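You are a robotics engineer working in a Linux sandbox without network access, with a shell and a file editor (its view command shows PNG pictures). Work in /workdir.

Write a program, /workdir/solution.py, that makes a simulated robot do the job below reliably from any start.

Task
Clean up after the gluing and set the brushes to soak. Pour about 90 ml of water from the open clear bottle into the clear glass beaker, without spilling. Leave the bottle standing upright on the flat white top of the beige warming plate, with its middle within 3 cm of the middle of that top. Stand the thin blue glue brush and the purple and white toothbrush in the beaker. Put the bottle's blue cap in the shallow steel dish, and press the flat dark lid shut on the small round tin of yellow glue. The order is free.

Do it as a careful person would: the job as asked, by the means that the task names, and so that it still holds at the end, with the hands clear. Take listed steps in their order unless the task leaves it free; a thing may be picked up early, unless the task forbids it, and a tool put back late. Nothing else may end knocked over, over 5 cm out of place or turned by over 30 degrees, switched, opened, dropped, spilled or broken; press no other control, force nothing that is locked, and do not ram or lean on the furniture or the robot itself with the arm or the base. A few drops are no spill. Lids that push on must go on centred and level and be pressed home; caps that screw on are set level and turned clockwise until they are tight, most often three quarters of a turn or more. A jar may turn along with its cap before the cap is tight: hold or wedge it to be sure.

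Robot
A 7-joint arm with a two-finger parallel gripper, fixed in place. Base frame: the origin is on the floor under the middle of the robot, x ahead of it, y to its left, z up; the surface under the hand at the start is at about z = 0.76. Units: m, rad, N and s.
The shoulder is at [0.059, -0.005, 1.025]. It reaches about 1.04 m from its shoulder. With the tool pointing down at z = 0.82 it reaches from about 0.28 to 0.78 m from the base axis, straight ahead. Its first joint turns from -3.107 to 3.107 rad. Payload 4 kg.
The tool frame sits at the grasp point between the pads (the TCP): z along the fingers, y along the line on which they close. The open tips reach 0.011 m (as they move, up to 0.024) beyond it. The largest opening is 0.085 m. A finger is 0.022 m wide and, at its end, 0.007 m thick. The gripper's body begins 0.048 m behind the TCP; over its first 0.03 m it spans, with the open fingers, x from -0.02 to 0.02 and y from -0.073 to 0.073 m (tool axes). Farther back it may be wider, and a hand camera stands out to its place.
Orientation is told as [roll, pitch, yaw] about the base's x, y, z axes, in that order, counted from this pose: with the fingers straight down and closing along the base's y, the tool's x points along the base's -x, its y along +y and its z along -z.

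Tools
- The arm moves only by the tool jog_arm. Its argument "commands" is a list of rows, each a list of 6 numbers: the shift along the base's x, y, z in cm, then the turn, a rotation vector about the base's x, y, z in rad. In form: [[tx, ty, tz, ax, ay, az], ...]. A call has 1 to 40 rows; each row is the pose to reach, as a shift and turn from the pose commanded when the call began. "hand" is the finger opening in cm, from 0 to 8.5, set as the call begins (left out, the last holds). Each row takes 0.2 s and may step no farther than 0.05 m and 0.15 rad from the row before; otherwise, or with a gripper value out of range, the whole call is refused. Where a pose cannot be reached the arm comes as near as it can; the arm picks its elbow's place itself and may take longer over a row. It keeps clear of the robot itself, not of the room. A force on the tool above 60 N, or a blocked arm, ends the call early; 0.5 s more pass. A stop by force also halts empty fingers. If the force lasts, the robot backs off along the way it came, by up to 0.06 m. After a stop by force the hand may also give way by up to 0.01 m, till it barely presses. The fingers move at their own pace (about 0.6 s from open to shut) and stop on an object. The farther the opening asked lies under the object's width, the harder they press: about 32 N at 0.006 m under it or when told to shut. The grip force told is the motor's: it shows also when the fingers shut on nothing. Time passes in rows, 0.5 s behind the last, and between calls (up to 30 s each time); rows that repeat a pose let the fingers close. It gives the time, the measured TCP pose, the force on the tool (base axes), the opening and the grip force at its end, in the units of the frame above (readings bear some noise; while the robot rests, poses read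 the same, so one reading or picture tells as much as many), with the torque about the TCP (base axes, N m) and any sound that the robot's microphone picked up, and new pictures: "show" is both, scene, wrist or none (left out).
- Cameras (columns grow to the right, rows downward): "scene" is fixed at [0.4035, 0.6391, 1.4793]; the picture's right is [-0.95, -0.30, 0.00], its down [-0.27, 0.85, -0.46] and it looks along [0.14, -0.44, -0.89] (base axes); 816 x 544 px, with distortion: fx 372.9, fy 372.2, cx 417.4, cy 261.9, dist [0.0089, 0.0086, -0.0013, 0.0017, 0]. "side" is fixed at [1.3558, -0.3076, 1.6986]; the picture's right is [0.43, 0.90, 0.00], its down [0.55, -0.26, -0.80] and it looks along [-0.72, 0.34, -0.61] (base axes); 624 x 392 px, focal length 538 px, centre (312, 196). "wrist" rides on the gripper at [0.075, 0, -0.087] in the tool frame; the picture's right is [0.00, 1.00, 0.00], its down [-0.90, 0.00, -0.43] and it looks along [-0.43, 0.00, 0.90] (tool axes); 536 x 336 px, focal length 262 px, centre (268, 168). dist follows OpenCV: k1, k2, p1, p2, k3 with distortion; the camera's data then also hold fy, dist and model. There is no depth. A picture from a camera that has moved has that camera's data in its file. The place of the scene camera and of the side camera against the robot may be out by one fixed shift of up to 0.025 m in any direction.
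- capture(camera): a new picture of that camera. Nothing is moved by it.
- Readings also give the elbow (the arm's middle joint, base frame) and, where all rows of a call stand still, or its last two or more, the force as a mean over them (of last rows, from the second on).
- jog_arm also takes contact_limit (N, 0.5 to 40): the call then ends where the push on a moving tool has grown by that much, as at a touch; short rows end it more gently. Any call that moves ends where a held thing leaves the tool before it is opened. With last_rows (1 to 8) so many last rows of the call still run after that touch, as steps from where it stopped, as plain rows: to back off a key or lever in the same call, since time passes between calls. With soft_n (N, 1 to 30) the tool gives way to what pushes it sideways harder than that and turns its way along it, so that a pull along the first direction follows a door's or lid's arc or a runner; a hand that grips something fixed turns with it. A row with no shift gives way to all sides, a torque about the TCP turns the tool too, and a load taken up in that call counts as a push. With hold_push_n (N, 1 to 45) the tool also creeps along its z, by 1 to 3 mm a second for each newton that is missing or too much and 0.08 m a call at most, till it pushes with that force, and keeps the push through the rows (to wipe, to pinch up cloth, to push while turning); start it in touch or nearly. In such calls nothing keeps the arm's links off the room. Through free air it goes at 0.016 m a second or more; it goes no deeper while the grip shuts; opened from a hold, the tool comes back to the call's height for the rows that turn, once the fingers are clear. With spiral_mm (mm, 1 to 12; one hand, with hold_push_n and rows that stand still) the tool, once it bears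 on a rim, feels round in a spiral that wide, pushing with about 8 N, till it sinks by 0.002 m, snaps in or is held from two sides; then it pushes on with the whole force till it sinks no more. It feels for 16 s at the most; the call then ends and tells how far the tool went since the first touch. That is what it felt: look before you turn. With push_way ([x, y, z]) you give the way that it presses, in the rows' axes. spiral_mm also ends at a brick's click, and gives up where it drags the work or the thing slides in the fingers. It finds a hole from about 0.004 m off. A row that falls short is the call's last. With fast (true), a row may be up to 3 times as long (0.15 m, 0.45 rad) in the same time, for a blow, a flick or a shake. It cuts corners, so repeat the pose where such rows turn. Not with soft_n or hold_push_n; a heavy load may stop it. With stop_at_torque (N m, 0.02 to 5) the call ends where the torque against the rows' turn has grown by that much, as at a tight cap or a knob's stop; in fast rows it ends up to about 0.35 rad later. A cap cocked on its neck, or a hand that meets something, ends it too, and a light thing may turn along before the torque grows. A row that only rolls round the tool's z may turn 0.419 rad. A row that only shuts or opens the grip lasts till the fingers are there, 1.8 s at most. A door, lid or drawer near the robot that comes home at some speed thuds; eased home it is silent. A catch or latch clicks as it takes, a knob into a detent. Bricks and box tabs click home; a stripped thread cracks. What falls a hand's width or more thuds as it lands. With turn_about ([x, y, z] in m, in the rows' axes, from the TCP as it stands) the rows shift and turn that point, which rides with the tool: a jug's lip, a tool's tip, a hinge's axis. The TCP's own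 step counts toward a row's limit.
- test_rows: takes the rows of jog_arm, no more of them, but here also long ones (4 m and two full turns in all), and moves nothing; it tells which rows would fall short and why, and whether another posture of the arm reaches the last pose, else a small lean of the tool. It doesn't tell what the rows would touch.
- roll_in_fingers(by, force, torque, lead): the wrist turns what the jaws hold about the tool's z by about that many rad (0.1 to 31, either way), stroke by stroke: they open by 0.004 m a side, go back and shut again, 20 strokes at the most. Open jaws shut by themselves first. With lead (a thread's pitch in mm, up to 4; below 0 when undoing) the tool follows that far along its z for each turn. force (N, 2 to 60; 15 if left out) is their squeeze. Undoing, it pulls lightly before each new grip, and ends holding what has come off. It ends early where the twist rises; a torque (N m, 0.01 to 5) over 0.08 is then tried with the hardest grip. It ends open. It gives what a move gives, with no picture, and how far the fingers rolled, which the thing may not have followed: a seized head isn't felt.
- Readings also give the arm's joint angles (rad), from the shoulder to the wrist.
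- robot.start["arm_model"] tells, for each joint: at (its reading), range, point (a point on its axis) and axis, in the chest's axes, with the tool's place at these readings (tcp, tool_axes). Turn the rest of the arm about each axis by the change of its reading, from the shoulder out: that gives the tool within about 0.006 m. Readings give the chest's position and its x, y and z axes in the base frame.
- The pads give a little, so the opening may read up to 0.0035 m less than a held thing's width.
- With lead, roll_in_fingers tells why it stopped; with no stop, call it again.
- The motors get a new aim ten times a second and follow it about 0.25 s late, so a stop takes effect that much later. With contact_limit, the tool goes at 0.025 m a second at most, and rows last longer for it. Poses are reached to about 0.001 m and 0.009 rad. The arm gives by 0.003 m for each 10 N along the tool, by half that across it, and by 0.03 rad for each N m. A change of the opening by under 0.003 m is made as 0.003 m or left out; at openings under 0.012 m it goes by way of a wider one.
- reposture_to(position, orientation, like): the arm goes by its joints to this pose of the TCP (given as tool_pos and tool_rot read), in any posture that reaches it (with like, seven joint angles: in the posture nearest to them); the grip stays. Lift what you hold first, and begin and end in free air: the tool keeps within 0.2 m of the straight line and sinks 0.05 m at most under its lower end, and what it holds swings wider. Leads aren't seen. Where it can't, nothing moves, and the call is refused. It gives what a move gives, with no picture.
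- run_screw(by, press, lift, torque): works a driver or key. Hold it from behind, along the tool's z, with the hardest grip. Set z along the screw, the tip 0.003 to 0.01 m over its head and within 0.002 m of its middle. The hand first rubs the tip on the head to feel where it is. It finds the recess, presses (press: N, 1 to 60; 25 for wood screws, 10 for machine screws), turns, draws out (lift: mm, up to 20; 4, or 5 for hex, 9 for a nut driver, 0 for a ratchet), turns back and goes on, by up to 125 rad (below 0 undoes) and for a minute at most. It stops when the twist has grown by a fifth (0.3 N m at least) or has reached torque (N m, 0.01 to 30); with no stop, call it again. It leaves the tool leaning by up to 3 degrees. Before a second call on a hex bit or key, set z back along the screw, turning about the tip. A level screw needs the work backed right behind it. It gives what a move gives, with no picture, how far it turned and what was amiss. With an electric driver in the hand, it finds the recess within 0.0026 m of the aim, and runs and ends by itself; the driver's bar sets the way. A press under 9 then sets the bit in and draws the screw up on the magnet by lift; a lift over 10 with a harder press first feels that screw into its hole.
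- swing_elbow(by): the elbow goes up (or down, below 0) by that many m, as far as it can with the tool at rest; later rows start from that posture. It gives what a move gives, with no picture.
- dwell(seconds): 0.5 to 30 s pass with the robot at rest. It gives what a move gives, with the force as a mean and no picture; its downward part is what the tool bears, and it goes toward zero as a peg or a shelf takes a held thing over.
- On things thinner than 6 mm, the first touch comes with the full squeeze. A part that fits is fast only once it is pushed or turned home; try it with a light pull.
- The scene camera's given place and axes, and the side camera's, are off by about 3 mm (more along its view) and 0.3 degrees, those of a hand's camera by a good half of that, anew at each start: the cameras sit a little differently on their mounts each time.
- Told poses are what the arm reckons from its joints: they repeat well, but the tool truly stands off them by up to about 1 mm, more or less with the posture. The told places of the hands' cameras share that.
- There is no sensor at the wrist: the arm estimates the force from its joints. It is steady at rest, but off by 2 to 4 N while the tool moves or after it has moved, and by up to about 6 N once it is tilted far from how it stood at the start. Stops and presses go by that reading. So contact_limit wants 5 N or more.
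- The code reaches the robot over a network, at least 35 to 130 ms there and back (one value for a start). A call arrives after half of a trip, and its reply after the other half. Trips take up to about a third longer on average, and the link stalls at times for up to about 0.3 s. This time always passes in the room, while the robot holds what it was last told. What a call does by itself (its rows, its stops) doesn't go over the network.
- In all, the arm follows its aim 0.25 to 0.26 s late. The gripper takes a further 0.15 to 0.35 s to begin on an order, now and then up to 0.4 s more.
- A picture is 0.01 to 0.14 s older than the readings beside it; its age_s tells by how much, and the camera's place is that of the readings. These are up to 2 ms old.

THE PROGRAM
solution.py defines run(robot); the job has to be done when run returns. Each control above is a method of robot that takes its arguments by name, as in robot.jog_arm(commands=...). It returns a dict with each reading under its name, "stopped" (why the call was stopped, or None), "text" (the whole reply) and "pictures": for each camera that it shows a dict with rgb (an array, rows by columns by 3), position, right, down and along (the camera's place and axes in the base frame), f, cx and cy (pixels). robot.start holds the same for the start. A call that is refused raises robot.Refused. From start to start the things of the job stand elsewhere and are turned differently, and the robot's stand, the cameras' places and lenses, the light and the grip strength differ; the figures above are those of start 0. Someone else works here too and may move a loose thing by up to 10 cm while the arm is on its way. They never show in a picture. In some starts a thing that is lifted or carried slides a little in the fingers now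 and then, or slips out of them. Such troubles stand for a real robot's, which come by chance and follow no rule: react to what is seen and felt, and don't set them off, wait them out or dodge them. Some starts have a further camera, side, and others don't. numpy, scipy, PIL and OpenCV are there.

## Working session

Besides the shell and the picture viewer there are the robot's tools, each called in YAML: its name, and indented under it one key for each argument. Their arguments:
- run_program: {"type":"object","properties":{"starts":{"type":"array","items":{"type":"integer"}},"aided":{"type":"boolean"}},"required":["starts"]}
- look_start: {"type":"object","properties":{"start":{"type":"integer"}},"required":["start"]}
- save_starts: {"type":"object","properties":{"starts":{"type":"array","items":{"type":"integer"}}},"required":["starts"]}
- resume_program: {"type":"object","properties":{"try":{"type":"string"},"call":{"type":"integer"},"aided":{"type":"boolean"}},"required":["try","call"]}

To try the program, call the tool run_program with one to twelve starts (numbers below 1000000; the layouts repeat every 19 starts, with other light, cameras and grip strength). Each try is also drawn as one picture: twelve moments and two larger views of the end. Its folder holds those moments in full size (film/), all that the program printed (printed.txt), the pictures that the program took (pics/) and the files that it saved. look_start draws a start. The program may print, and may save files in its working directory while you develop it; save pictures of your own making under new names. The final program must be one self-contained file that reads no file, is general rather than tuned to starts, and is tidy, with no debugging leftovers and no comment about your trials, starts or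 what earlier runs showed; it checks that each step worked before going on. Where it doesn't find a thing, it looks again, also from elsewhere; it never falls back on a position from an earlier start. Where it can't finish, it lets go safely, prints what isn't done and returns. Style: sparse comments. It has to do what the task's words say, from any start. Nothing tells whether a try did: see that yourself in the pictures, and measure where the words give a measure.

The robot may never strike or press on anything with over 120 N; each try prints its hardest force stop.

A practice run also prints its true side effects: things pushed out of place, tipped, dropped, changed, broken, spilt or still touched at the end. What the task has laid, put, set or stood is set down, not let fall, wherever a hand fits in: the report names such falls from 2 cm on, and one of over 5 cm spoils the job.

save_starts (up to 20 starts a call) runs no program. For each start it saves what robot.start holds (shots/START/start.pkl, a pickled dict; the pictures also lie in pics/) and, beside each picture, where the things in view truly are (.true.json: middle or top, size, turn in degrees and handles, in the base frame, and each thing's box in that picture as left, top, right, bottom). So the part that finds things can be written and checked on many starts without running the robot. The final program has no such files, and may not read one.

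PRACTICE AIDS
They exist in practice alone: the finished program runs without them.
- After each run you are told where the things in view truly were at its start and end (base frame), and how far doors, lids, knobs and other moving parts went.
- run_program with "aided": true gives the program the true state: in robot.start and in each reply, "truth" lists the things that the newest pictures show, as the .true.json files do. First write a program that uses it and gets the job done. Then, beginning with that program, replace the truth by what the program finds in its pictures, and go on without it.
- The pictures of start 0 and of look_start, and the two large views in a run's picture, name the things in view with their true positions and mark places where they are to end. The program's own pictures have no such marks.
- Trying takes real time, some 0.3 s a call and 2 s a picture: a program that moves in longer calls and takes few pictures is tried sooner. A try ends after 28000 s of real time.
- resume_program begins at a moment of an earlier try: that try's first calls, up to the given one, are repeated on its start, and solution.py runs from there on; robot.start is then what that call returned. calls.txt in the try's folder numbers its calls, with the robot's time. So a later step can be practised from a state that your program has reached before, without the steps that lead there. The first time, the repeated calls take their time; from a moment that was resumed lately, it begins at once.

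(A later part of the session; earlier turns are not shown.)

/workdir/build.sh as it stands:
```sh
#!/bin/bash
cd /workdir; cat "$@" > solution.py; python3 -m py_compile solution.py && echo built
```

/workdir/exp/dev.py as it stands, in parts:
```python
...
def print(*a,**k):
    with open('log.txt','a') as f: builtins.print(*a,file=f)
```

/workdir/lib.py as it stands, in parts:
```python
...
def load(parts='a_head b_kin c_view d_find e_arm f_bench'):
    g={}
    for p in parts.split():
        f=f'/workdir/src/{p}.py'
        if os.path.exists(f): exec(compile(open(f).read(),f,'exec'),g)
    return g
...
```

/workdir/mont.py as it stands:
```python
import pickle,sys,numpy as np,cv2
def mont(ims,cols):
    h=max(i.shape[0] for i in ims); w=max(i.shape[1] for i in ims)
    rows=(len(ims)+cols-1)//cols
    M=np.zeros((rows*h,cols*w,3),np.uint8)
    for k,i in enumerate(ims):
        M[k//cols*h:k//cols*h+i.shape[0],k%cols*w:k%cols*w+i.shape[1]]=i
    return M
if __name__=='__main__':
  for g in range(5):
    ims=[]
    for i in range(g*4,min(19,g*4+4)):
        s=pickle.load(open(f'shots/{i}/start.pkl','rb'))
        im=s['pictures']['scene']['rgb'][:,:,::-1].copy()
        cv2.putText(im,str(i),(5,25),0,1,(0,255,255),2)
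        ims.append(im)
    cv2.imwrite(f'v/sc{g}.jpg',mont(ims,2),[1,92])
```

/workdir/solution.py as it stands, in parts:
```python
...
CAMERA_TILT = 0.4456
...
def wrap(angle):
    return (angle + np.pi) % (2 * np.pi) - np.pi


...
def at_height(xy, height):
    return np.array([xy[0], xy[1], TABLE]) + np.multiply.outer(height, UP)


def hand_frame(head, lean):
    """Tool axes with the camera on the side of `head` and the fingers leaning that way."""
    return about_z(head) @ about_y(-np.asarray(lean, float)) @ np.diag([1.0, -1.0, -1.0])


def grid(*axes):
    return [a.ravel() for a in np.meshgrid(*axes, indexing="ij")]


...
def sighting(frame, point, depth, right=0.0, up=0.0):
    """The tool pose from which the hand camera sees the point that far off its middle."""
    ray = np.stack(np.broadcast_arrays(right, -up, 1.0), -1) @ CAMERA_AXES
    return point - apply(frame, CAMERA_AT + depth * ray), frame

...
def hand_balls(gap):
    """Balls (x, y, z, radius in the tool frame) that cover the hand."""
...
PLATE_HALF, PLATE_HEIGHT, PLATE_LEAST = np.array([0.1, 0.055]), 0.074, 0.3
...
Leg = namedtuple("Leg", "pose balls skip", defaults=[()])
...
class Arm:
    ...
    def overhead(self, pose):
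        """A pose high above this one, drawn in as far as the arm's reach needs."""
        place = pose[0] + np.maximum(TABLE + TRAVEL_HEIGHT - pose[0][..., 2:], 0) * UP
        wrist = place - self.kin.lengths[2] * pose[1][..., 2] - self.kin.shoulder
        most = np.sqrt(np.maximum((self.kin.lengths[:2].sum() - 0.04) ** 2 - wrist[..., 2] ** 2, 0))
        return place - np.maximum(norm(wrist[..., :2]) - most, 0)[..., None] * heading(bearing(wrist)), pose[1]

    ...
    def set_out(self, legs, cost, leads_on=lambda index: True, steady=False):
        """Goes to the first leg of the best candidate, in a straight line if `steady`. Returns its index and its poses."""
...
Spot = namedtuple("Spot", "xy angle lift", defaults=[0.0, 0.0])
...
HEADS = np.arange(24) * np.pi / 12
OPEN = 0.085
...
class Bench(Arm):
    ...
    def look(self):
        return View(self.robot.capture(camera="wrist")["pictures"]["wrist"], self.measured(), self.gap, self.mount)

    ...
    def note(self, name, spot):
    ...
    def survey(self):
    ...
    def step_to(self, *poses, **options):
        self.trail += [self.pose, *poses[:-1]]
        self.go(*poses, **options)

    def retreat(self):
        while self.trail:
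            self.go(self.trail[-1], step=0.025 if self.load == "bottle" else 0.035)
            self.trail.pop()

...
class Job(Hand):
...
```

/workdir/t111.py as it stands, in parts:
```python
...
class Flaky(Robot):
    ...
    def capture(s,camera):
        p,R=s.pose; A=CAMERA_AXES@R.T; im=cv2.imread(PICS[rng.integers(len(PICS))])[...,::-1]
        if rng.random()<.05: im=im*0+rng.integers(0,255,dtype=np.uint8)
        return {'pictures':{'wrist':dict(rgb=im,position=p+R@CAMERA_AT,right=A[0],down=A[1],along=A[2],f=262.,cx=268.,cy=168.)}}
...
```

```bash
cd /workdir && cmp solution.py bak/solution_039.py && echo same && tail -n 40 /tmp/dry1.txt | cut -c1-160; ls runs | grep '^039'; cat exp/r_measure.py; cat t99.py
```

```text
same
100 ok L15 w33 p49 c13 l21 g12 t23 30s
101 ok L10 w20 p55 c32 l20 g3 t7 21s
102 ok L14 w18 p66 c26 l26 g8 t24 20s
103 ok L18 w4 p51 c28 l4 g8 t24 15s
104 ok L13 w27 p53 c14 l25 g12 t24 24s
105 ok L9 w17 p56 c17 l22 g12 t33 18s
106 ok L18 w29 p51 c27 l21 g12 t4 26s
107 ok L3 w27 p49 c41 l24 g9 t7 34s
108 ok L0 w22 p49 c28 l17 g3 t24 33s
109 ok L18 w21 p51 c26 l4 g9 t36 20s
110 ok L1 w27 p53 c27 l1 g19 t26 29s
111 ok L15 w37 p51 c25 l23 g9 t27 57s
112 ok L6 w25 p49 c26 l13 g12 t20 26s
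113 ok L9 w22 p56 c15 l19 g7 t24 21s
114 ok L5 w2 p49 c31 l23 g9 t36 23s
115 ok L5 w25 p50 c29 l22 g8 t22 32s
116 ok L7 w6 p68 c19 l8 g9 t7 22s
117 ok L4 w31 p49 c25 l21 g3 t7 29s
118 ok L12 w30 p69 c30 l20 g7 t10 23s
119 ok L14 w36 p60 c20 l9 g14 t14 29s
120 ok L10 w22 p55 c34 l20 g9 t27 25s
121 ok L8 w38 p60 c23 l19 g7 t9 23s
122 ok L18 w23 p52 c32 l20 g7 t1 22s
123 ok L0 w14 p49 c28 l16 g19 t31 27s
124 ok L0 w15 p50 c42 l++-6 g12 t25 24s
125 ok L14 w32 p60 c51 l7 g9 t18 32s
039_start77000
039_start77001
039_start77002
039_start77003
039_start77004
039_start77005
039_start77006
039_start77007
039_start77008
039_start77009
039_start77010
039_start77011
import pickle
BEAKER,PLATE=(0.248,0.3),(0.499,-0.13)
def run(robot):
    start=robot.start
    print('arm_model' in start)
    job=Job(robot); job.note('beaker',Spot(np.array(BEAKER))); job.note('bottle',Spot(np.array(PLATE),lift=PLATE_HEIGHT)); job.survey()
    xy=job.spots['beaker'].xy; out=[]
    head,dep,dist=grid(HEADS,[.3,.4,.5],[.19,.22])
    pose=sighting(hand_frame(head+np.pi,-(np.pi/2-dep-CAMERA_TILT)),at_height(xy,.03),dist[:,None])
    legs=[Leg(job.overhead(pose),hand_balls(OPEN)),Leg(pose,hand_balls(OPEN))]; cost=1.0*dep
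    for k in range(3):
        try: i,(_,p)=job.set_out(legs,cost)
        except NoWay: break
        job.step_to(p); out.append((job.look().shot,job.mount,xy)); job.retreat(); cost=cost+np.maximum(1.2-np.abs(wrap(head-head[i])),0)
    pickle.dump(out,open('close.pkl','wb'))
"""t99.py RUNDIR: close-ups with 80/90/100 ml marks, and the edge-based amount"""
from lib import *
from mont import mont
def unroll(v,xy,ml,side=0,half=1.0,n=100,r=BORE):
    a=bearing(at_height(xy,0.)-v.position)+side+np.linspace(-half,half,n)
    return v.at(v.rgb,at_height(xy,.002+ml*1e-6/(np.pi*BORE**2))[:,None]+r*heading(a))
ims=[]; mls=np.arange(135,54.9,-.5); est=[]
for shot,m,c in pickle.load(open(sys.argv[1]+'/close.pkl','rb')):
    v=View(*shot,m)
    for side in 0,np.pi:
        g=np.log(unroll(v,c,mls,side,1.1 if side==0 else .9,90).mean(-1)+10)
        e=np.median(np.abs(ndimage.gaussian_filter1d(g,2.5,0,order=1)),1) if side==0 else np.median(-ndimage.gaussian_filter1d(g,2.5,0,order=2),1)
        est.append(float(mls[6:-6][np.argmax(e[6:-6])]))
    p=v.pixels(at_height(c,.035)[None])[0]; k=4; w,h=65,60
    x0,y0=int(p[0])-w,int(p[1])-h
    im=cv2.warpAffine(np.uint8(v.rgb[:,:,::-1]),np.float32([[k,0,-k*x0+(k-1)/2],[0,k,-k*y0+(k-1)/2]]),(2*w*k,2*h*k),flags=cv2.INTER_CUBIC)
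    for ml,col in (80,(0,0,255)),(90,(0,255,0)),(100,(255,0,0)):
        z=BEAKER_FLOOR+ml*1e-6/(np.pi*BORE**2); b=bearing(at_height(c,0)-v.position)
        for a in (0,np.pi,0.8,np.pi+.8):
            q=(v.pixels(at_height(c,z)+BORE*heading(b+a+np.linspace(-.08,.08,3)))-[x0,y0])*k+(k-1)/2
            cv2.polylines(im,[np.int32(q*8)],False,col,1,cv2.LINE_AA,3)
    ims.append(im)
print(est,np.median(est)); cv2.imwrite('v/s.jpg',mont(ims,3),[1,93])
```

```bash
cd /workdir && cat runs/039_start77008/printed.txt; echo ------; cat runs/039_start77011/printed.txt; echo -----; head -c 6000 runs/039_start77008/calls.txt; cat cv.py
```

```text
put the cap in the dish: the arm was stopped on its way
The job is done.
------
pour the water: the bottle has slid in the fingers
put the cap in the dish: the arm was stopped on its way
The job is done.
-----
1 8.0 s reposture_to
2 8.1 s capture
3 10.2 s reposture_to
4 10.3 s capture
5 12.9 s reposture_to
6 13.0 s capture
7 15.1 s reposture_to
8 15.2 s capture
9 17.8 s reposture_to
10 17.8 s capture
11 20.1 s reposture_to
12 20.2 s capture
13 21.9 s reposture_to
14 21.9 s capture
15 23.9 s reposture_to
16 23.9 s capture
17 25.6 s reposture_to
18 25.6 s capture
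19 27.4 s reposture_to
20 27.5 s capture
21 29.2 s reposture_to
22 29.3 s capture
23 31.0 s reposture_to
24 31.1 s capture
25 32.8 s reposture_to
26 32.9 s capture
27 34.6 s reposture_to
28 34.6 s capture
29 36.5 s reposture_to
30 36.5 s capture
31 39.1 s reposture_to
32 39.2 s capture
33 41.0 s reposture_to
34 41.0 s capture
35 42.8 s reposture_to
36 42.8 s capture
37 45.2 s reposture_to
38 45.2 s capture
39 46.8 s reposture_to
40 47.0 s capture
41 73.1 s jog_arm
42 90.4 s reposture_to
43 92.4 s jog_arm
44 92.5 s capture
45 93.8 s jog_arm
46 93.9 s capture
47 97.0 s jog_arm
48 99.2 s jog_arm
49 101.1 s jog_arm
50 103.5 s jog_arm
51 103.6 s capture
52 112.3 s jog_arm
53 113.8 s jog_arm
54 113.9 s capture
55 117.1 s jog_arm
56 119.4 s jog_arm
57 119.5 s capture
58 121.4 s jog_arm
59 121.5 s capture
60 123.1 s dwell
61 123.1 s capture
62 125.0 s jog_arm
63 125.0 s capture
64 126.6 s dwell
65 126.7 s capture
66 128.1 s jog_arm
67 128.2 s capture
68 129.8 s dwell
69 129.8 s capture
70 131.4 s jog_arm
71 131.4 s capture
72 133.0 s dwell
73 133.1 s capture
74 134.7 s jog_arm
75 134.7 s capture
76 136.3 s dwell
77 136.4 s capture
78 137.9 s jog_arm
79 138.0 s capture
80 139.6 s dwell
81 139.6 s capture
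82 141.1 s jog_arm
83 141.2 s capture
84 142.8 s dwell
85 142.8 s capture
86 144.5 s jog_arm
87 144.6 s capture
88 146.2 s dwell
89 146.2 s capture
90 147.7 s jog_arm
91 147.8 s capture
92 149.3 s dwell
93 149.4 s capture
94 151.1 s jog_arm
95 151.1 s capture
96 152.7 s dwell
97 152.8 s capture
98 154.4 s jog_arm
99 154.5 s capture
100 156.1 s dwell
101 156.1 s capture
102 157.8 s jog_arm
103 157.8 s capture
104 159.4 s dwell
105 159.5 s capture
106 161.2 s jog_arm
107 161.2 s capture
108 162.8 s dwell
109 162.9 s capture
110 164.5 s jog_arm
111 164.6 s capture
112 166.1 s dwell
113 166.2 s capture
114 171.9 s jog_arm
115 176.5 s dwell
116 180.7 s jog_arm
117 183.4 s jog_arm
118 185.0 s dwell
119 185.1 s capture
120 188.3 s jog_arm
121 192.3 s jog_arm
122 192.5 s capture
123 199.2 s jog_arm
124 203.7 s dwell
125 208.1 s jog_arm
126 210.9 s jog_arm
127 212.4 s dwell
128 212.5 s capture
129 214.8 s jog_arm
130 220.6 s jog_arm
131 222.3 s jog_arm
132 222.4 s capture
133 223.8 s jog_arm
134 226.4 s jog_arm
135 228.6 s jog_arm
136 230.7 s jog_arm
137 232.3 s jog_arm
138 236.6 s reposture_to
139 236.7 s capture
140 238.2 s jog_arm
141 238.3 s capture
142 242.1 s jog_arm
143 245.5 s reposture_to
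144 247.6 s jog_arm
145 247.7 s capture
146 250.1 s jog_arm
147 253.5 s jog_arm
148 255.7 s jog_arm
149 257.4 s jog_arm
150 262.0 s jog_arm
151 264.3 s jog_arm
152 265.6 s jog_arm
153 267.8 s jog_arm
154 271.2 s reposture_to
155 271.2 s capture
156 272.8 s jog_arm
157 272.9 s capture
158 274.6 s reposture_to
159 274.7 s capture
160 276.6 s reposture_to
161 276.7 s capture
162 278.3 s reposture_to
163 278.3 s capture
164 280.2 s reposture_to
165 280.2 s capture
166 282.7 s reposture_to
167 282.8 s capture
168 284.6 s reposture_to
169 284.6 s capture
170 287.1 s reposture_to
171 287.2 s capture
172 288.8 s jog_arm
173 288.9 s capture
174 292.9 s jog_arm
175 296.9 s reposture_to
176 299.2 s jog_arm
177 299.3 s capture
178 301.7 s jog_arm
179 305.1 s jog_arm
180 307.3 s jog_arm
181 309.0 s jog_arm
182 313.7 s jog_arm
183 319.9 s jog_arm
184 321.2 s jog_arm
185 321.3 s capture
186 322.8 s jog_arm
187 323.9 s jog_arm
188 326.4 s jog_arm
189 328.5 s jog_arm
190 329.7 s jog_arm
191 331.1 s jog_arm
192 332.4 s jog_arm
193 338.6 s jog_arm
194 339.9 s jog_arm
195 342.1 s jog_arm
196 345.5 s reposture_to
197 345.5 s capture
198 347.1 s jog_arm
199 347.2 s capture
200 351.3 s jog_arm
201 355.7 s reposture_to
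202 358.0 s jog_arm
203 358.1 s capture
204 359.9 s jog_arm
205 363.3 s jog_arm
206 365.6 s jog_arm
207 367.4 s jog_arm
208 370.4 s jog_arm
209 373.4 s jog_arm
210 375.0 s jog_arm
211 375.1 s capture
212 376.8 s jog_arm
213 383.9 s jog_arm
214 385.7 s jog_arm
215 386.7 s jog_arm
216 388.9 s jog_arm
217 390.0 s jog_arm
218 391.6 s jog_arm
219 393.2 s jog_arm
220 396.2 s jog_arm
221 397.9 s jog_arm
222 400.1 s jog_arm
223 405.5 s reposture_to
224 405.6 s capture
225 407.2 s jog_arm
226 407.2 s capture
227 409.6 s jog_arm
228 414.9 s reposture_to
229 417.0 s jog_arm
230 417.3 s capture
231 420.2 s jog_arm
232 421.2 s jog_arm
233 424.1 s jog_arm
234 426.3 s jog_arm
235 427.6 s jog_arm
236 428.5 s jog_arm
237 430.7 s jog_arm
238 433.5 s reposture_to
239 434.7 s jog_arm
240 434.7 s capture
241 437.6 s jog_arm
242 438.6 s jog_arm
243 444.6 s jog_arm
244 446.7 s jog_arm
245 448.1 s jog_arm
246 449.7 s jog_arm
247 452.4 s jog_arm
248 453.6 s jog_arm
249 460.2 s reposture_to
250 460.3 s capture
251 461.9 s jog_arm
252 461.9 s capture
253 464.9 s jog_arm
254 468.9 s reposture_to
255 470.9 s jog_arm
256 470.9 s capture
257 473.7 s jog_arm
258 474.9 s jog_arm
259 477.9 s jog_arm
260 480.0 s jog_arm
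261 481.2 s jog_arm
262 482.3 s jog_arm
263 484.3 s jog_arm
264 486.8 s reposture_to
265 487.9 s jog_arm
266 488.0 s capture
267 491.5 s jog_arm
268 492.9 s jog_arm
269 498.6 s jog_arm
270 500.8 s jog_arm
271 502.2 s jog_arm
272 503.8 s jog_arm
273 507.1 s jog_arm
274 508.3 s jog_arm
275 514.5 s reposture_to
276 514.5 s capture
277 516.1 s jog_arm
278 516.2 s capture
279 519.7 s reposture_to
280 519.8 s capture
281 521.4 s jog_arm
282 521.5 s capture
283 524.9 s reposture_to
284 524.9 s capture
285 526.5 s jog_arm
286 526.6 s capture
287 529.8 s reposture_to
288 529.9 s capture
289 531.6 s jog_arm
290 531.7 s capture
291 535.6 s reposture_to
292 535.7 s capture
293 537.2 s jog_arm
294 537.3 s capture
295 539.6 s reposture_to
296 539.7 s capture
297 541.2 s jog_arm
298 541.3 s capture
"""cv.py RUN START cols scale call... : pictures of a clean run by call number"""
import sys,cv2,glob,json
from mont import mont
def pics(run,start):
    d=f'runs/{run}_start{start}'
    calls=[int(l.split()[0]) for l in open(d+'/calls.txt') if 'capture' in l]
    return dict(zip(calls,sorted(glob.glob(d+'/pics/*_wrist.png'),key=lambda f:int(f.split('/')[-1].split('_')[0]))[1:]))
if __name__=='__main__':
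    P=pics(*sys.argv[1:3]); ims=[]; sc=float(sys.argv[4])
    for n in map(int,sys.argv[5:]):
        im=cv2.resize(cv2.imread(P[n]),None,fx=sc,fy=sc,interpolation=cv2.INTER_CUBIC); cv2.putText(im,str(n),(5,20),0,0.6,(0,255,255),1); ims.append(im)
    cv2.imwrite('v/s.jpg',mont(ims,int(sys.argv[3])),[1,93])
```

```bash
cd /workdir && python cv.py 039 77008 3 1.0 141 145 155 157 173 177 && sed -n 135,165p runs/039_start77011/calls.txt | tr '\n' ';'; grep -n "stopped on its way" -B25 -A8 src/e_arm.py | sed -n 1,90p
```

```text
135 232.4 s jog_arm;136 234.7 s jog_arm;137 235.9 s jog_arm;138 237.7 s jog_arm;139 242.4 s jog_arm;140 244.8 s jog_arm;141 244.9 s capture;142 246.6 s jog_arm;143 248.8 s jog_arm;144 251.2 s jog_arm;145 253.2 s jog_arm;146 255.0 s jog_arm;147 256.7 s jog_arm;148 259.0 s reposture_to;149 261.0 s jog_arm;150 261.1 s capture;151 262.4 s jog_arm;152 262.5 s capture;153 265.6 s jog_arm;154 267.8 s jog_arm;155 269.7 s jog_arm;156 272.1 s jog_arm;157 272.2 s capture;158 276.4 s jog_arm;159 278.2 s jog_arm;160 278.2 s capture;161 279.9 s jog_arm;162 282.5 s jog_arm;163 284.7 s jog_arm;164 286.9 s jog_arm;165 288.4 s jog_arm;23-        return np.array(self.last["joint angles"], float)
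24-
25-    @property
26-    def gap(self):
27-        return self.last["finger_gap"]
28-
29-    def follow(self, poses, **options):
30-        """Returns False if the arm stopped or fell short."""
31-        for i in range(0, len(poses), 40):
32-            part = poses[i:i + 40]
33-            rows = [np.r_[100 * (p - self.pose[0]), turn_of(r @ self.pose[1].T)].tolist() for p, r in part]
34-            self.last = self.robot.jog_arm(commands=rows, **options)
35-            self.heard += self.last["text"].partition("heard:")[2].partition("\n")[0]
36-            if self.last["stopped"] or "out of reach" in self.last["text"]:
37-                self.pose = self.measured()
38-                return False
39-            self.pose = part[-1]
40-        return True
41-
42-    def attempt(self, *poses, step=0.035, angle=0.1, **options):
43-        path = route([self.pose, *poses], step, angle)[1:]
44-        return self.follow(path + path[-1:], **options)
45-
46-    def go(self, *poses, **options):
47-        if not self.attempt(*poses, **options):
48:            raise Failed("the arm was stopped on its way")
49-        real = self.measured()
50-        if norm(real[0] - self.pose[0]) > 0.0018 or norm(turn_of(real[1] @ self.pose[1].T)) > 0.015:
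51-            self.pose = real
52-
53-    def grip(self, gap):
54-        self.follow([self.pose] * 6, hand=100 * float(np.clip(gap, 0, 0.085)))
55-
56-    def reposture(self, pose, q):
57-        rot = Rotation.from_matrix(pose[1] @ TOOL_DOWN).as_euler("xyz")
58-        try:
59-            self.last = self.robot.reposture_to(position=pose[0].tolist(), orientation=rot.tolist(), like=q.tolist())
60-        except self.robot.Refused:
61-            return False
62-        self.pose = self.measured()
63-        if self.last["stopped"]:
64:            raise Failed("the arm was stopped on its way")
65-        arrived = norm(self.pose[0] - pose[0]) < 0.004
66-        if arrived:
67-            self.pose = pose
68-        return arrived
69-
70-    def overhead(self, pose):
71-        """A pose high above this one, drawn in as far as the arm's reach needs."""
72-        place = pose[0] + np.maximum(TABLE + TRAVEL_HEIGHT - pose[0][..., 2:], 0) * UP
```

View /workdir/v/s.jpg

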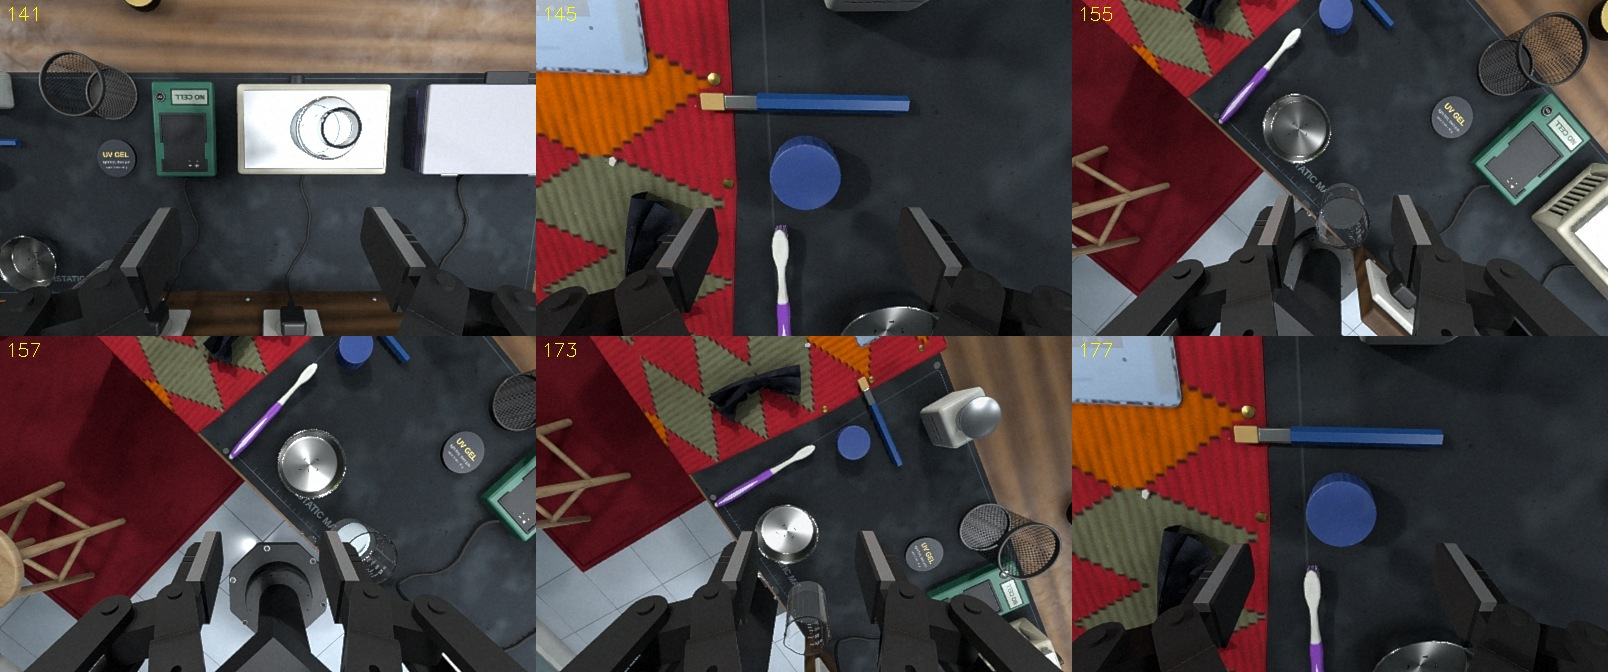

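```bash
cd /workdir && cat b.sh; ls exp | head -80; grep -l truth exp/*.py | head; for s in 77002 77003 77004 77005 77006 77007 77008 77009 77010 77011; do echo $s $(tail -n1 runs/039_start$s/calls.txt); done; ls runs/039_start77002; f=$(ls shots/*/pics/*scene.true.json | head -1); python -c "
import json,sys
d=json.load(open('$f')); print(type(d)); print(json.dumps(d)[:1500])"
```

```text
#!/bin/bash
cd /workdir; ./build.sh src/[a-z]_*.py exp/dev.py exp/e8.py "$@"
dev.py
e1.py
e2.py
e3.py
e4.py
e5.py
e6.py
e7.py
e8.py
old_c_arm.py
old_f_job.py
r1.py
r2.py
r3.py
r_close.py
r_lean.py
r_measure.py
r_move.py
r_roll.py
r_side.py
r_swing.py
exp/dev.py
exp/e1.py
exp/e2.py
exp/e3.py
exp/e7.py
exp/e8.py
exp/r_lean.py
exp/r_side.py
77002 285 553.3 s capture
77003 284 559.7 s capture
77004 280 523.5 s capture
77005 307 629.8 s capture
77006 286 542.8 s capture
77007 262 490.6 s capture
77008 298 541.3 s capture
77009 289 573.5 s capture
77010 266 501.9 s capture
77011 342 648.1 s capture
calls.txt
film
film.png
pics
printed.txt
solution.py
<class 'dict'>
{"time_s": 0.0, "things": [{"name": "rinse bottle", "centre": [0.366, 0.1, 0.828], "size": [0.07, 0.07, 0.136], "yaw": -100.0, "tilt": 0, "foot_top_z": [0.76, 0.896], "box": [494, 166, 535, 225]}, {"name": "lab beaker", "centre": [0.312, 0.324, 0.807], "size": [0.075, 0.071, 0.095], "yaw": 52.0, "tilt": 0, "foot_top_z": [0.76, 0.855], "box": [496, 269, 544, 321]}, {"name": "warming plate", "top": [0.547, -0.03, 0.834], "size": [0.2, 0.11], "yaw": -90.0}, {"name": "glue brush", "centre": [0.318, 0.451, 0.766], "size": [0.138, 0.012, 0.012], "yaw": 47.0, "tilt": 0, "foot_top_z": [0.76, 0.772], "box": [466, 342, 529, 384]}, {"name": "toothbrush", "centre": [0.334, 0.576, 0.765], "size": [0.184, 0.014, 0.015], "yaw": -9.0, "tilt": 2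, "foot_top_z": [0.755, 0.776], "box": [427, 402, 525, 456]}, {"name": "cap", "centre": [0.48, 0.52, 0.773], "size": [0.047, 0.047, 0.026], "yaw": -90.0, "tilt": 0, "foot_top_z": [0.76, 0.786], "box": [392, 356, 418, 385]}, {"name": "screw dish", "centre": [0.435, 0.4, 0.774], "size": [0.1, 0.097, 0.028], "yaw": -90.0, "tilt": 0, "foot_top_z": [0.76, 0.788], "box": [421, 293, 472, 341]}, {"name": "tin of ultraviolet glue", "centre": [0.768, 0.264, 0.77], "size": [0.06, 0.06, 0.02], "yaw": -113.0, "tilt": 0, "foot_top_z": [0.76, 0.78], "box": [307, 209, 335, 235]}, {"name": "cell charger plug", "centre": [0.268, 0.2, 0.865], "size": [0.036, 0.04, 0.043], "yaw": 90.0, "tilt": 90, "foot_top_z": [0.845, 0.885], "box": [547, 220, 566, 246]}, {"name": "warmi
```

```bash
cd /workdir && cat > exp/r_measure2.py <<'EOF'
import pickle
def run(robot):
    things={}
    for reply in robot.start,robot.capture(camera='scene'):
        for t in reply.get('truth') or []:
            if isinstance(t,dict): things[t['name']]=t
    for n in 'lab beaker','rinse bottle': print(things.get(n))
    B=things['lab beaker']['centre'][:2]; P=(things.get('rinse bottle') or {}).get('centre') or things['warming plate']['top']
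    job=Job(robot); job.note('beaker',Spot(np.array(B))); job.note('bottle',Spot(np.array(P[:2]),lift=PLATE_HEIGHT)); job.survey()
    xy=job.spots['beaker'].xy; out=[]; print(xy)
    head,dep,dist=grid(HEADS,[.3,.4,.5],[.19,.22])
    pose=sighting(hand_frame(head+np.pi,-(np.pi/2-dep-CAMERA_TILT)),at_height(xy,.03),dist[:,None])
    legs=[Leg(job.overhead(pose),hand_balls(OPEN)),Leg(pose,hand_balls(OPEN))]; cost=1.0*dep
    for k in range(3):
        try: i,(_,p)=job.set_out(legs,cost)
        except NoWay: break
        job.step_to(p); out.append((job.look().shot,job.mount,xy)); job.retreat(); cost=cost+np.maximum(1.2-np.abs(wrap(head-head[i])),0)
    pickle.dump(out,open('close.pkl','wb'))
EOF
grep -n "truth" exp/dev.py | head; ./b.sh exp/r_measure2.py && python -c "import ast;ast.parse(open('solution.py').read());print('ok')"; cat exp/dev.py | head -60
```

```text
3:def truth(r):
4:    return {x['name']:x for x in r['truth']}
7:    LOG.append(dict(tag=tag,cam=cam,pic=pic,pose=a.measured(),gap=a.gap,truth=r.get('truth'),**kw))
built
ok
import pickle, time
LOG=[]
def truth(r):
    return {x['name']:x for x in r['truth']}
def snap(a,tag='',cam='wrist',**kw):
    r=a.robot.capture(camera=cam); pic=r['pictures'][cam]
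    LOG.append(dict(tag=tag,cam=cam,pic=pic,pose=a.measured(),gap=a.gap,truth=r.get('truth'),**kw))
    return pic
def save(name='log.pkl'): pickle.dump(LOG,open(name,'wb'))
def brief(r):
    return ' | '.join(l for l in r['text'].split('\n') if not l.startswith(('chest','elbow','joint','tool_','stops so')))
def tb(T,n):
    return [x for x in T if x['name']==n][0] if any(x['name']==n for x in T) else None
def true_room(a,T):
    P=T['warming plate'].get('top',T['warming plate'].get('centre'))
    r=a.room
    r.add('plate',P,0.074,0,(0.07,0.11)); r.add('uv',(P[0],P[1]-0.25),0.06,0,(0.07,0.11))
    r.add('board',(P[0]-0.32,P[1]-0.1),0.17,0,(0.02,0.39))
    for dy in (0.23,0.03,-0.17): r.add(f'plug{dy}',(P[0]-0.279,P[1]+dy),0.126,0,(0.022,0.02))
    r.add('pot',(P[0]+0.058,P[1]+0.318),0.098,0.04); r.add('disp',(P[0]+0.063,P[1]+0.51),0.092,0,(0.029,0.029))
    r.add('charger',(P[0],P[1]+0.2),0.028,0,(0.075,0.048)); r.add('spray',(P[0]+0.27,P[1]-0.2),0.26,0.06)
    for n,k,rad,h in [('rinse bottle','bottle',.035,.136),('lab beaker','beaker',.038,.095),('screw dish','dish',.05,.028),('cap','cap',.024,.026),('tin of ultraviolet glue','tin',.03,.02)]:
        if n in T: r.add(k,T[n]['centre'],h,rad)
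def model_start(robot,n):
    if 'arm_model' not in robot.start: robot.start['arm_model']=MODEL
def look_pose(target,dist,head,dep,under):
    R=hand_frame(head+np.pi,-(np.pi/2-dep-CAMERA_TILT)) if under else hand_frame(head,np.pi/2-dep+CAMERA_TILT)
    al=R@np.array([-0.431,0,0.9024])
    return np.array(target)-al*dist-R@CAMERA_AT,R
def try_look(a,pose,tag,skip=()):
    hb=hand_balls(a.gap)
    sws=np.array([-.9,-.6,-.3,0,.3,.6,.9]); up=(pose[0]*[1,1,0]+[0,0,max(1.08,pose[0][2])],pose[1]); q=a.kin.posture(up,sws)
    _,s,c=a.rehearse(q,route([up,pose]),hb,skip); j=np.argmax(np.minimum(np.minimum(s,10*c),0.2)-0.02*abs(sws))
    if s[j]<0.05 or c[j]<0.012: print('skip',tag,s[j],c[j]); return
    a.reposture(up,q[j]); a.go(up,pose); snap(a,tag); a.go(up)
import builtins
def print(*a,**k):
    with open('log.txt','a') as f: builtins.print(*a,file=f)
```

resume_program:
  try: "039_start77011"
  call: 342
  aided: true

```text
start 77011: the program ran to its end; ended at 783 s after 93 calls; force stops 0; side effects: none; picture: runs/040_start77011/film.png
truly, at the start (base frame, m): rinse bottle middle [0.321, 0.047, 0.828], turned -15.0 degrees; lab beaker middle [0.27, 0.392, 0.807], turned -90.0 degrees; warming plate top [0.497, -0.08, 0.834], turned -90.0 degrees; glue brush middle [0.664, 0.204, 0.766], turned -52.0 degrees; toothbrush middle [0.299, 0.495, 0.765], turned 17.0 degrees; cap middle [0.43, 0.47, 0.773], turned -90.0 degrees; screw dish middle [0.329, 0.259, 0.774], turned -54.0 degrees; tin of ultraviolet glue middle [0.721, 0.338, 0.77], turned -163.0 degrees; warming plate plug middle [0.218, -0.05, 0.865], turned 90.0 degrees; cell charger plug middle [0.218, 0.15, 0.865], turned 90.0 degrees; warming plate middle [0.497, -0.08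, 0.797], turned 90.0 degrees; warming plate cord middle [0.308, -0.069, 0.774]; cell charger cord middle [0.303, 0.132, 0.775]; warming plate dial middle [0.57, -0.058, 0.791], turned to -90.0 degrees (shut -90.0, open 90.0)
truly, at the end (base frame, m): rinse bottle middle [0.498, -0.078, 0.902], turned -90.0 degrees; lab beaker middle [0.27, 0.392, 0.807], turned -90.0 degrees; warming plate top [0.497, -0.08, 0.834], turned -90.0 degrees; glue brush middle [0.265, 0.396, 0.824], turned -18.0 degrees; toothbrush middle [0.245, 0.388, 0.848], turned -18.0 degrees; cap middle [0.329, 0.258, 0.782], turned -16.0 degrees; screw dish middle [0.329, 0.259, 0.774], turned -54.0 degrees; tin of ultraviolet glue middle [0.723, 0.334, 0.77], turned -161.0 degrees; cell charger plug middle [0.218, 0.15, 0.865], turned 90.0 degrees; alcohol dish middle [0.56, 0.43, 0.844], slid to -0.0 (shut 0.0, open 0.007); alcohol dispenser middle [0.56, 0.43, 0.797], turned -90.0 degrees; tool pot middle [0.555, 0.238, 0.809], turned -90.0 degrees; black wiping cloth middle [0.345, 0.602, 0.772], its own corners [[0.283, 0.63, 0.764], [0.294, 0.579, 0.782], [0.388, 0.569, 0.791], [0.41, 0.593, 0.76]], 36% lying open; cell charger cord middle [0.303, 0.132, 0.775]; cell charger key middle [0.548, 0.153, 0.786], slid to -0.0 (shut 0.0, open 0.002); cell charger middle [0.497, 0.12, 0.774], turned 90.0 degrees
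truly, parts that move: warming plate dial turns from -90 (shut) to 90 (open) degrees: -90 at the start, -90 to -90 on the way, -90 at the end; alcohol dish slides from 0 (shut) to 7 (open) mm: -0 at the start, -0 to -0 on the way, -0 at the end; cell charger key slides from 0 (shut) to 2 (open) mm: -0 at the start, -0 to -0 on the way, -0 at the end; ultraviolet box lid turns from 0 (shut) to 100 (open) degrees: -0 at the start, -0 to -0 on the way, -0 at the end; screen cleaner spray trigger turns from 0 (shut) to 20 (open) degrees: -0 at the start, -0 to -0 on the way, -0 at the end; ultraviolet lamp box key slides from 0 (shut) to 2 (open) mm: -0 at the start, -0 to -0 on the way, -0 at the end; warming plate key slides from 0 (shut) to 2 (open) mm: -0 at the start, -0 to -0 on the way, -0 at the end
```

```bash
cd /workdir && cat runs/040_start77011/log.txt | cut -c1-400; python t99.py runs/040_start77011
```

```text
{'name': 'lab beaker', 'centre': [0.27, 0.392, 0.807], 'size': [0.075, 0.071, 0.095], 'yaw': -90.0, 'tilt': 0, 'foot_top_z': [0.76, 0.855]}
{'name': 'rinse bottle', 'centre': [0.498, -0.078, 0.902], 'size': [0.07, 0.07, 0.136], 'yaw': -90.0, 'tilt': 0, 'foot_top_z': [0.834, 0.97]}
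   mount_error 19 [ 0.4  2.2 -1.3]
  detect 19 tin 20 False False moved False err False
  detect 19 glue brush 20 False False moved False err False
  detect 19 glue brush 20 False False moved False err False
  detect 19 toothbrush 20 False False moved False err False
  detect 19 toothbrush 20 False False moved False err False
   mount_error 39 [ 0.4  2.2 -1.3]
  detect 39 tin 40 False False moved False err False
  detect 39 glue brush 40 False False moved False err False
  detect 39 glue brush 40 False False moved False err False
  detect 39 toothbrush 40 False False moved False err False
  detect 39 toothbrush 40 False False moved False err False
[0.27  0.392]
  plan 755.3 55 q [ 0.3  0.4 -0.   1.5 -0.7  1.6 -1. ] [np.float64(0.465), np.float64(0.105)] 0.1
  plan 766.6 0 q [ 1.2  0.4 -0.8  1.7  1.   1.6  0.9] [np.float64(0.413), np.float64(0.025)] 0.1
  plan 778.3 66 q [ 0.2  0.9 -0.9  1.  -0.1  1.8 -1.3] [np.float64(0.259), np.float64(0.095)] 0.1
[83.0, 90.5, 81.5, 91.5, 92.5, 93.5] 91.0
```

View /workdir/v/s.jpg

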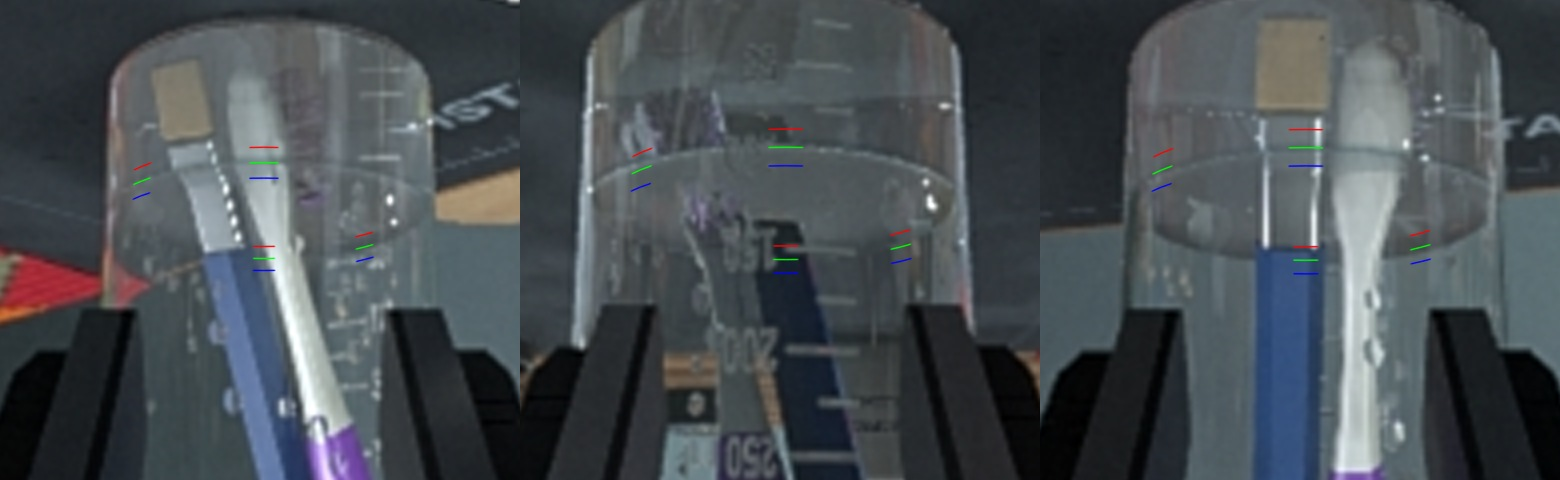

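resume_program:
  try: "039_start77010"
  call: 266
  aided: true

```text
start 77010: the program crashed; ended at 631 s after 87 calls; force stops 1, the hardest at 69 N; side effects: toothbrush is still touched; picture: runs/041_start77010/film.png
truly, at the start (base frame, m): rinse bottle middle [0.4, 0.162, 0.828], turned -140.0 degrees; lab beaker middle [0.269, 0.289, 0.807], turned 74.0 degrees; warming plate top [0.547, -0.13, 0.834], turned -90.0 degrees; glue brush middle [0.543, 0.388, 0.766], turned -85.0 degrees; toothbrush middle [0.34, 0.44, 0.765], turned 0.0 degrees; cap middle [0.48, 0.42, 0.773], turned -90.0 degrees; screw dish middle [0.444, 0.306, 0.774], turned 50.0 degrees; tin of ultraviolet glue middle [0.716, 0.095, 0.77], turned 63.0 degrees; cell charger plug middle [0.268, 0.1, 0.865], turned 90.0 degrees; cell charger cord middle [0.353, 0.082, 0.775]
truly, at the end (base frame, m): rinse bottle middle [0.549, -0.128, 0.902], turned 133.0 degrees; lab beaker middle [0.267, 0.293, 0.81], turned 73.0 degrees; warming plate top [0.547, -0.13, 0.834], turned -90.0 degrees; glue brush middle [0.258, 0.294, 0.827], turned -31.0 degrees; toothbrush middle [0.253, 0.317, 0.848], turned -38.0 degrees; cap middle [0.444, 0.306, 0.782], turned 165.0 degrees; screw dish middle [0.444, 0.306, 0.774], turned 50.0 degrees; tin of ultraviolet glue middle [0.721, 0.093, 0.77], turned 63.0 degrees; cell charger plug middle [0.268, 0.1, 0.865], turned 90.0 degrees; cell charger cord middle [0.353, 0.082, 0.775]; black wiping cloth middle [0.395, 0.552, 0.772], its own corners [[0.333, 0.58, 0.764], [0.344, 0.529, 0.782], [0.438, 0.519, 0.791], [0.46, 0.543, 0.76]], 36% lying open; alcohol dish middle [0.61, 0.38, 0.844], slid to -0.0 (shut 0.0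, open 0.007); warming plate plug middle [0.268, -0.1, 0.865], turned 90.0 degrees; alcohol dispenser middle [0.61, 0.38, 0.797], turned -90.0 degrees; tool pot middle [0.605, 0.188, 0.809], turned -90.0 degrees
truly, parts that move: alcohol dish slides from 0 (shut) to 7 (open) mm: -0 at the start, -0 to -0 on the way, -0 at the end; cell charger key slides from 0 (shut) to 2 (open) mm: -0 at the start, -0 to -0 on the way, -0 at the end; warming plate dial turns from -90 (shut) to 90 (open) degrees: -90 at the start, -90 to -90 on the way, -90 at the end; ultraviolet box lid turns from 0 (shut) to 100 (open) degrees: -0 at the start, -0 to -0 on the way, -0 at the end; screen cleaner spray trigger turns from 0 (shut) to 20 (open) degrees: -0 at the start, -0 to -0 on the way, -0 at the end; ultraviolet lamp box key slides from 0 (shut) to 2 (open) mm: -0 at the start, -0 to -0 on the way, -0 at the end; warming plate key slides from 0 (shut) to 2 (open) mm: -0 at the start, -0 to -0 on the way, -0 at the end
Traceback (most recent call last):
  File "solution.py", line 2025, in run
    job.step_to(p); out.append((job.look().shot,job.mount,xy)); job.retreat(); cost=cost+np.maximum(1.2-np.abs(wrap(head-head[i])),0)
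    ~~~~~~~~~~~^^^
  File "solution.py", line 1207, in step_to
    self.go(*poses, **options)
    ~~~~~~~^^^^^^^^^^^^^^^^^^^
  File "solution.py", line 913, in go
    raise Failed("the arm was stopped on its way")
<run_path>.Failed: the arm was stopped on its way
```

resume_program:
  try: "039_start77009"
  call: 289
  aided: true

```text
start 77009: the program ran to its end; ended at 717 s after 93 calls; force stops 0; side effects: none; picture: runs/042_start77009/film.png
truly, at the start (base frame, m): rinse bottle middle [0.311, 0.159, 0.828], turned 124.0 degrees; lab beaker middle [0.248, 0.3, 0.807], turned 59.0 degrees; warming plate top [0.497, -0.13, 0.834], turned -90.0 degrees; glue brush middle [0.557, 0.433, 0.766], turned 175.0 degrees; toothbrush middle [0.28, 0.426, 0.765], turned -157.0 degrees; cap middle [0.43, 0.42, 0.773], turned -90.0 degrees; screw dish middle [0.385, 0.3, 0.774], turned -90.0 degrees; tin of ultraviolet glue middle [0.725, 0.34, 0.77], turned -3.0 degrees; warming plate plug middle [0.218, -0.1, 0.865], turned 90.0 degrees; cell charger plug middle [0.218, 0.1, 0.865], turned 90.0 degrees; warming plate middle [0.497, -0.13, 0.797], turned 90.0 degrees; cell charger cord middle [0.303, 0.082, 0.775]; warming plate cord middle [0.308, -0.119, 0.774]; cell charger middle [0.497, 0.07, 0.774], turned 90.0 degrees; warming plate dial middle [0.57, -0.108, 0.791], turned to -90.0 degrees (shut -90.0, open 90.0); cell charger key middle [0.548, 0.103, 0.786], slid to -0.0 (shut 0.0, open 0.002)
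truly, at the end (base frame, m): rinse bottle middle [0.499, -0.128, 0.902], turned 30.0 degrees; lab beaker middle [0.245, 0.299, 0.807], turned 60.0 degrees; warming plate top [0.497, -0.13, 0.834], turned -90.0 degrees; glue brush middle [0.24, 0.308, 0.826], turned -18.0 degrees; toothbrush middle [0.224, 0.301, 0.848], turned -19.0 degrees; cap middle [0.386, 0.3, 0.782], turned 150.0 degrees; screw dish middle [0.385, 0.3, 0.774], turned -90.0 degrees; tin of ultraviolet glue middle [0.728, 0.336, 0.77], turned -2.0 degrees; cell charger plug middle [0.218, 0.1, 0.865], turned 90.0 degrees; alcohol dish middle [0.56, 0.38, 0.844], slid to -0.0 (shut 0.0, open 0.007); cell charger cord middle [0.303, 0.082, 0.775]; black wiping cloth middle [0.345, 0.552, 0.772], its own corners [[0.283, 0.58, 0.764], [0.294, 0.529, 0.782], [0.388, 0.519, 0.791], [0.41, 0.543, 0.76]], 36% lying open; alcohol dispenser middle [0.56, 0.38, 0.797], turned -90.0 degrees; tool pot middle [0.555, 0.188, 0.809], turned -90.0 degrees; cell charger middle [0.497, 0.07, 0.774], turned 90.0 degrees
truly, parts that move: warming plate dial turns from -90 (shut) to 90 (open) degrees: -90 at the start, -90 to -90 on the way, -90 at the end; cell charger key slides from 0 (shut) to 2 (open) mm: -0 at the start, -0 to -0 on the way, -0 at the end; alcohol dish slides from 0 (shut) to 7 (open) mm: -0 at the start, -0 to -0 on the way, -0 at the end; ultraviolet box lid turns from 0 (shut) to 100 (open) degrees: -0 at the start, -0 to -0 on the way, -0 at the end; screen cleaner spray trigger turns from 0 (shut) to 20 (open) degrees: -0 at the start, -0 to -0 on the way, -0 at the end; ultraviolet lamp box key slides from 0 (shut) to 2 (open) mm: -0 at the start, -0 to -0 on the way, -0 at the end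; warming plate key slides from 0 (shut) to 2 (open) mm: -0 at the start, -0 to -0 on the way, -0 at the end
```

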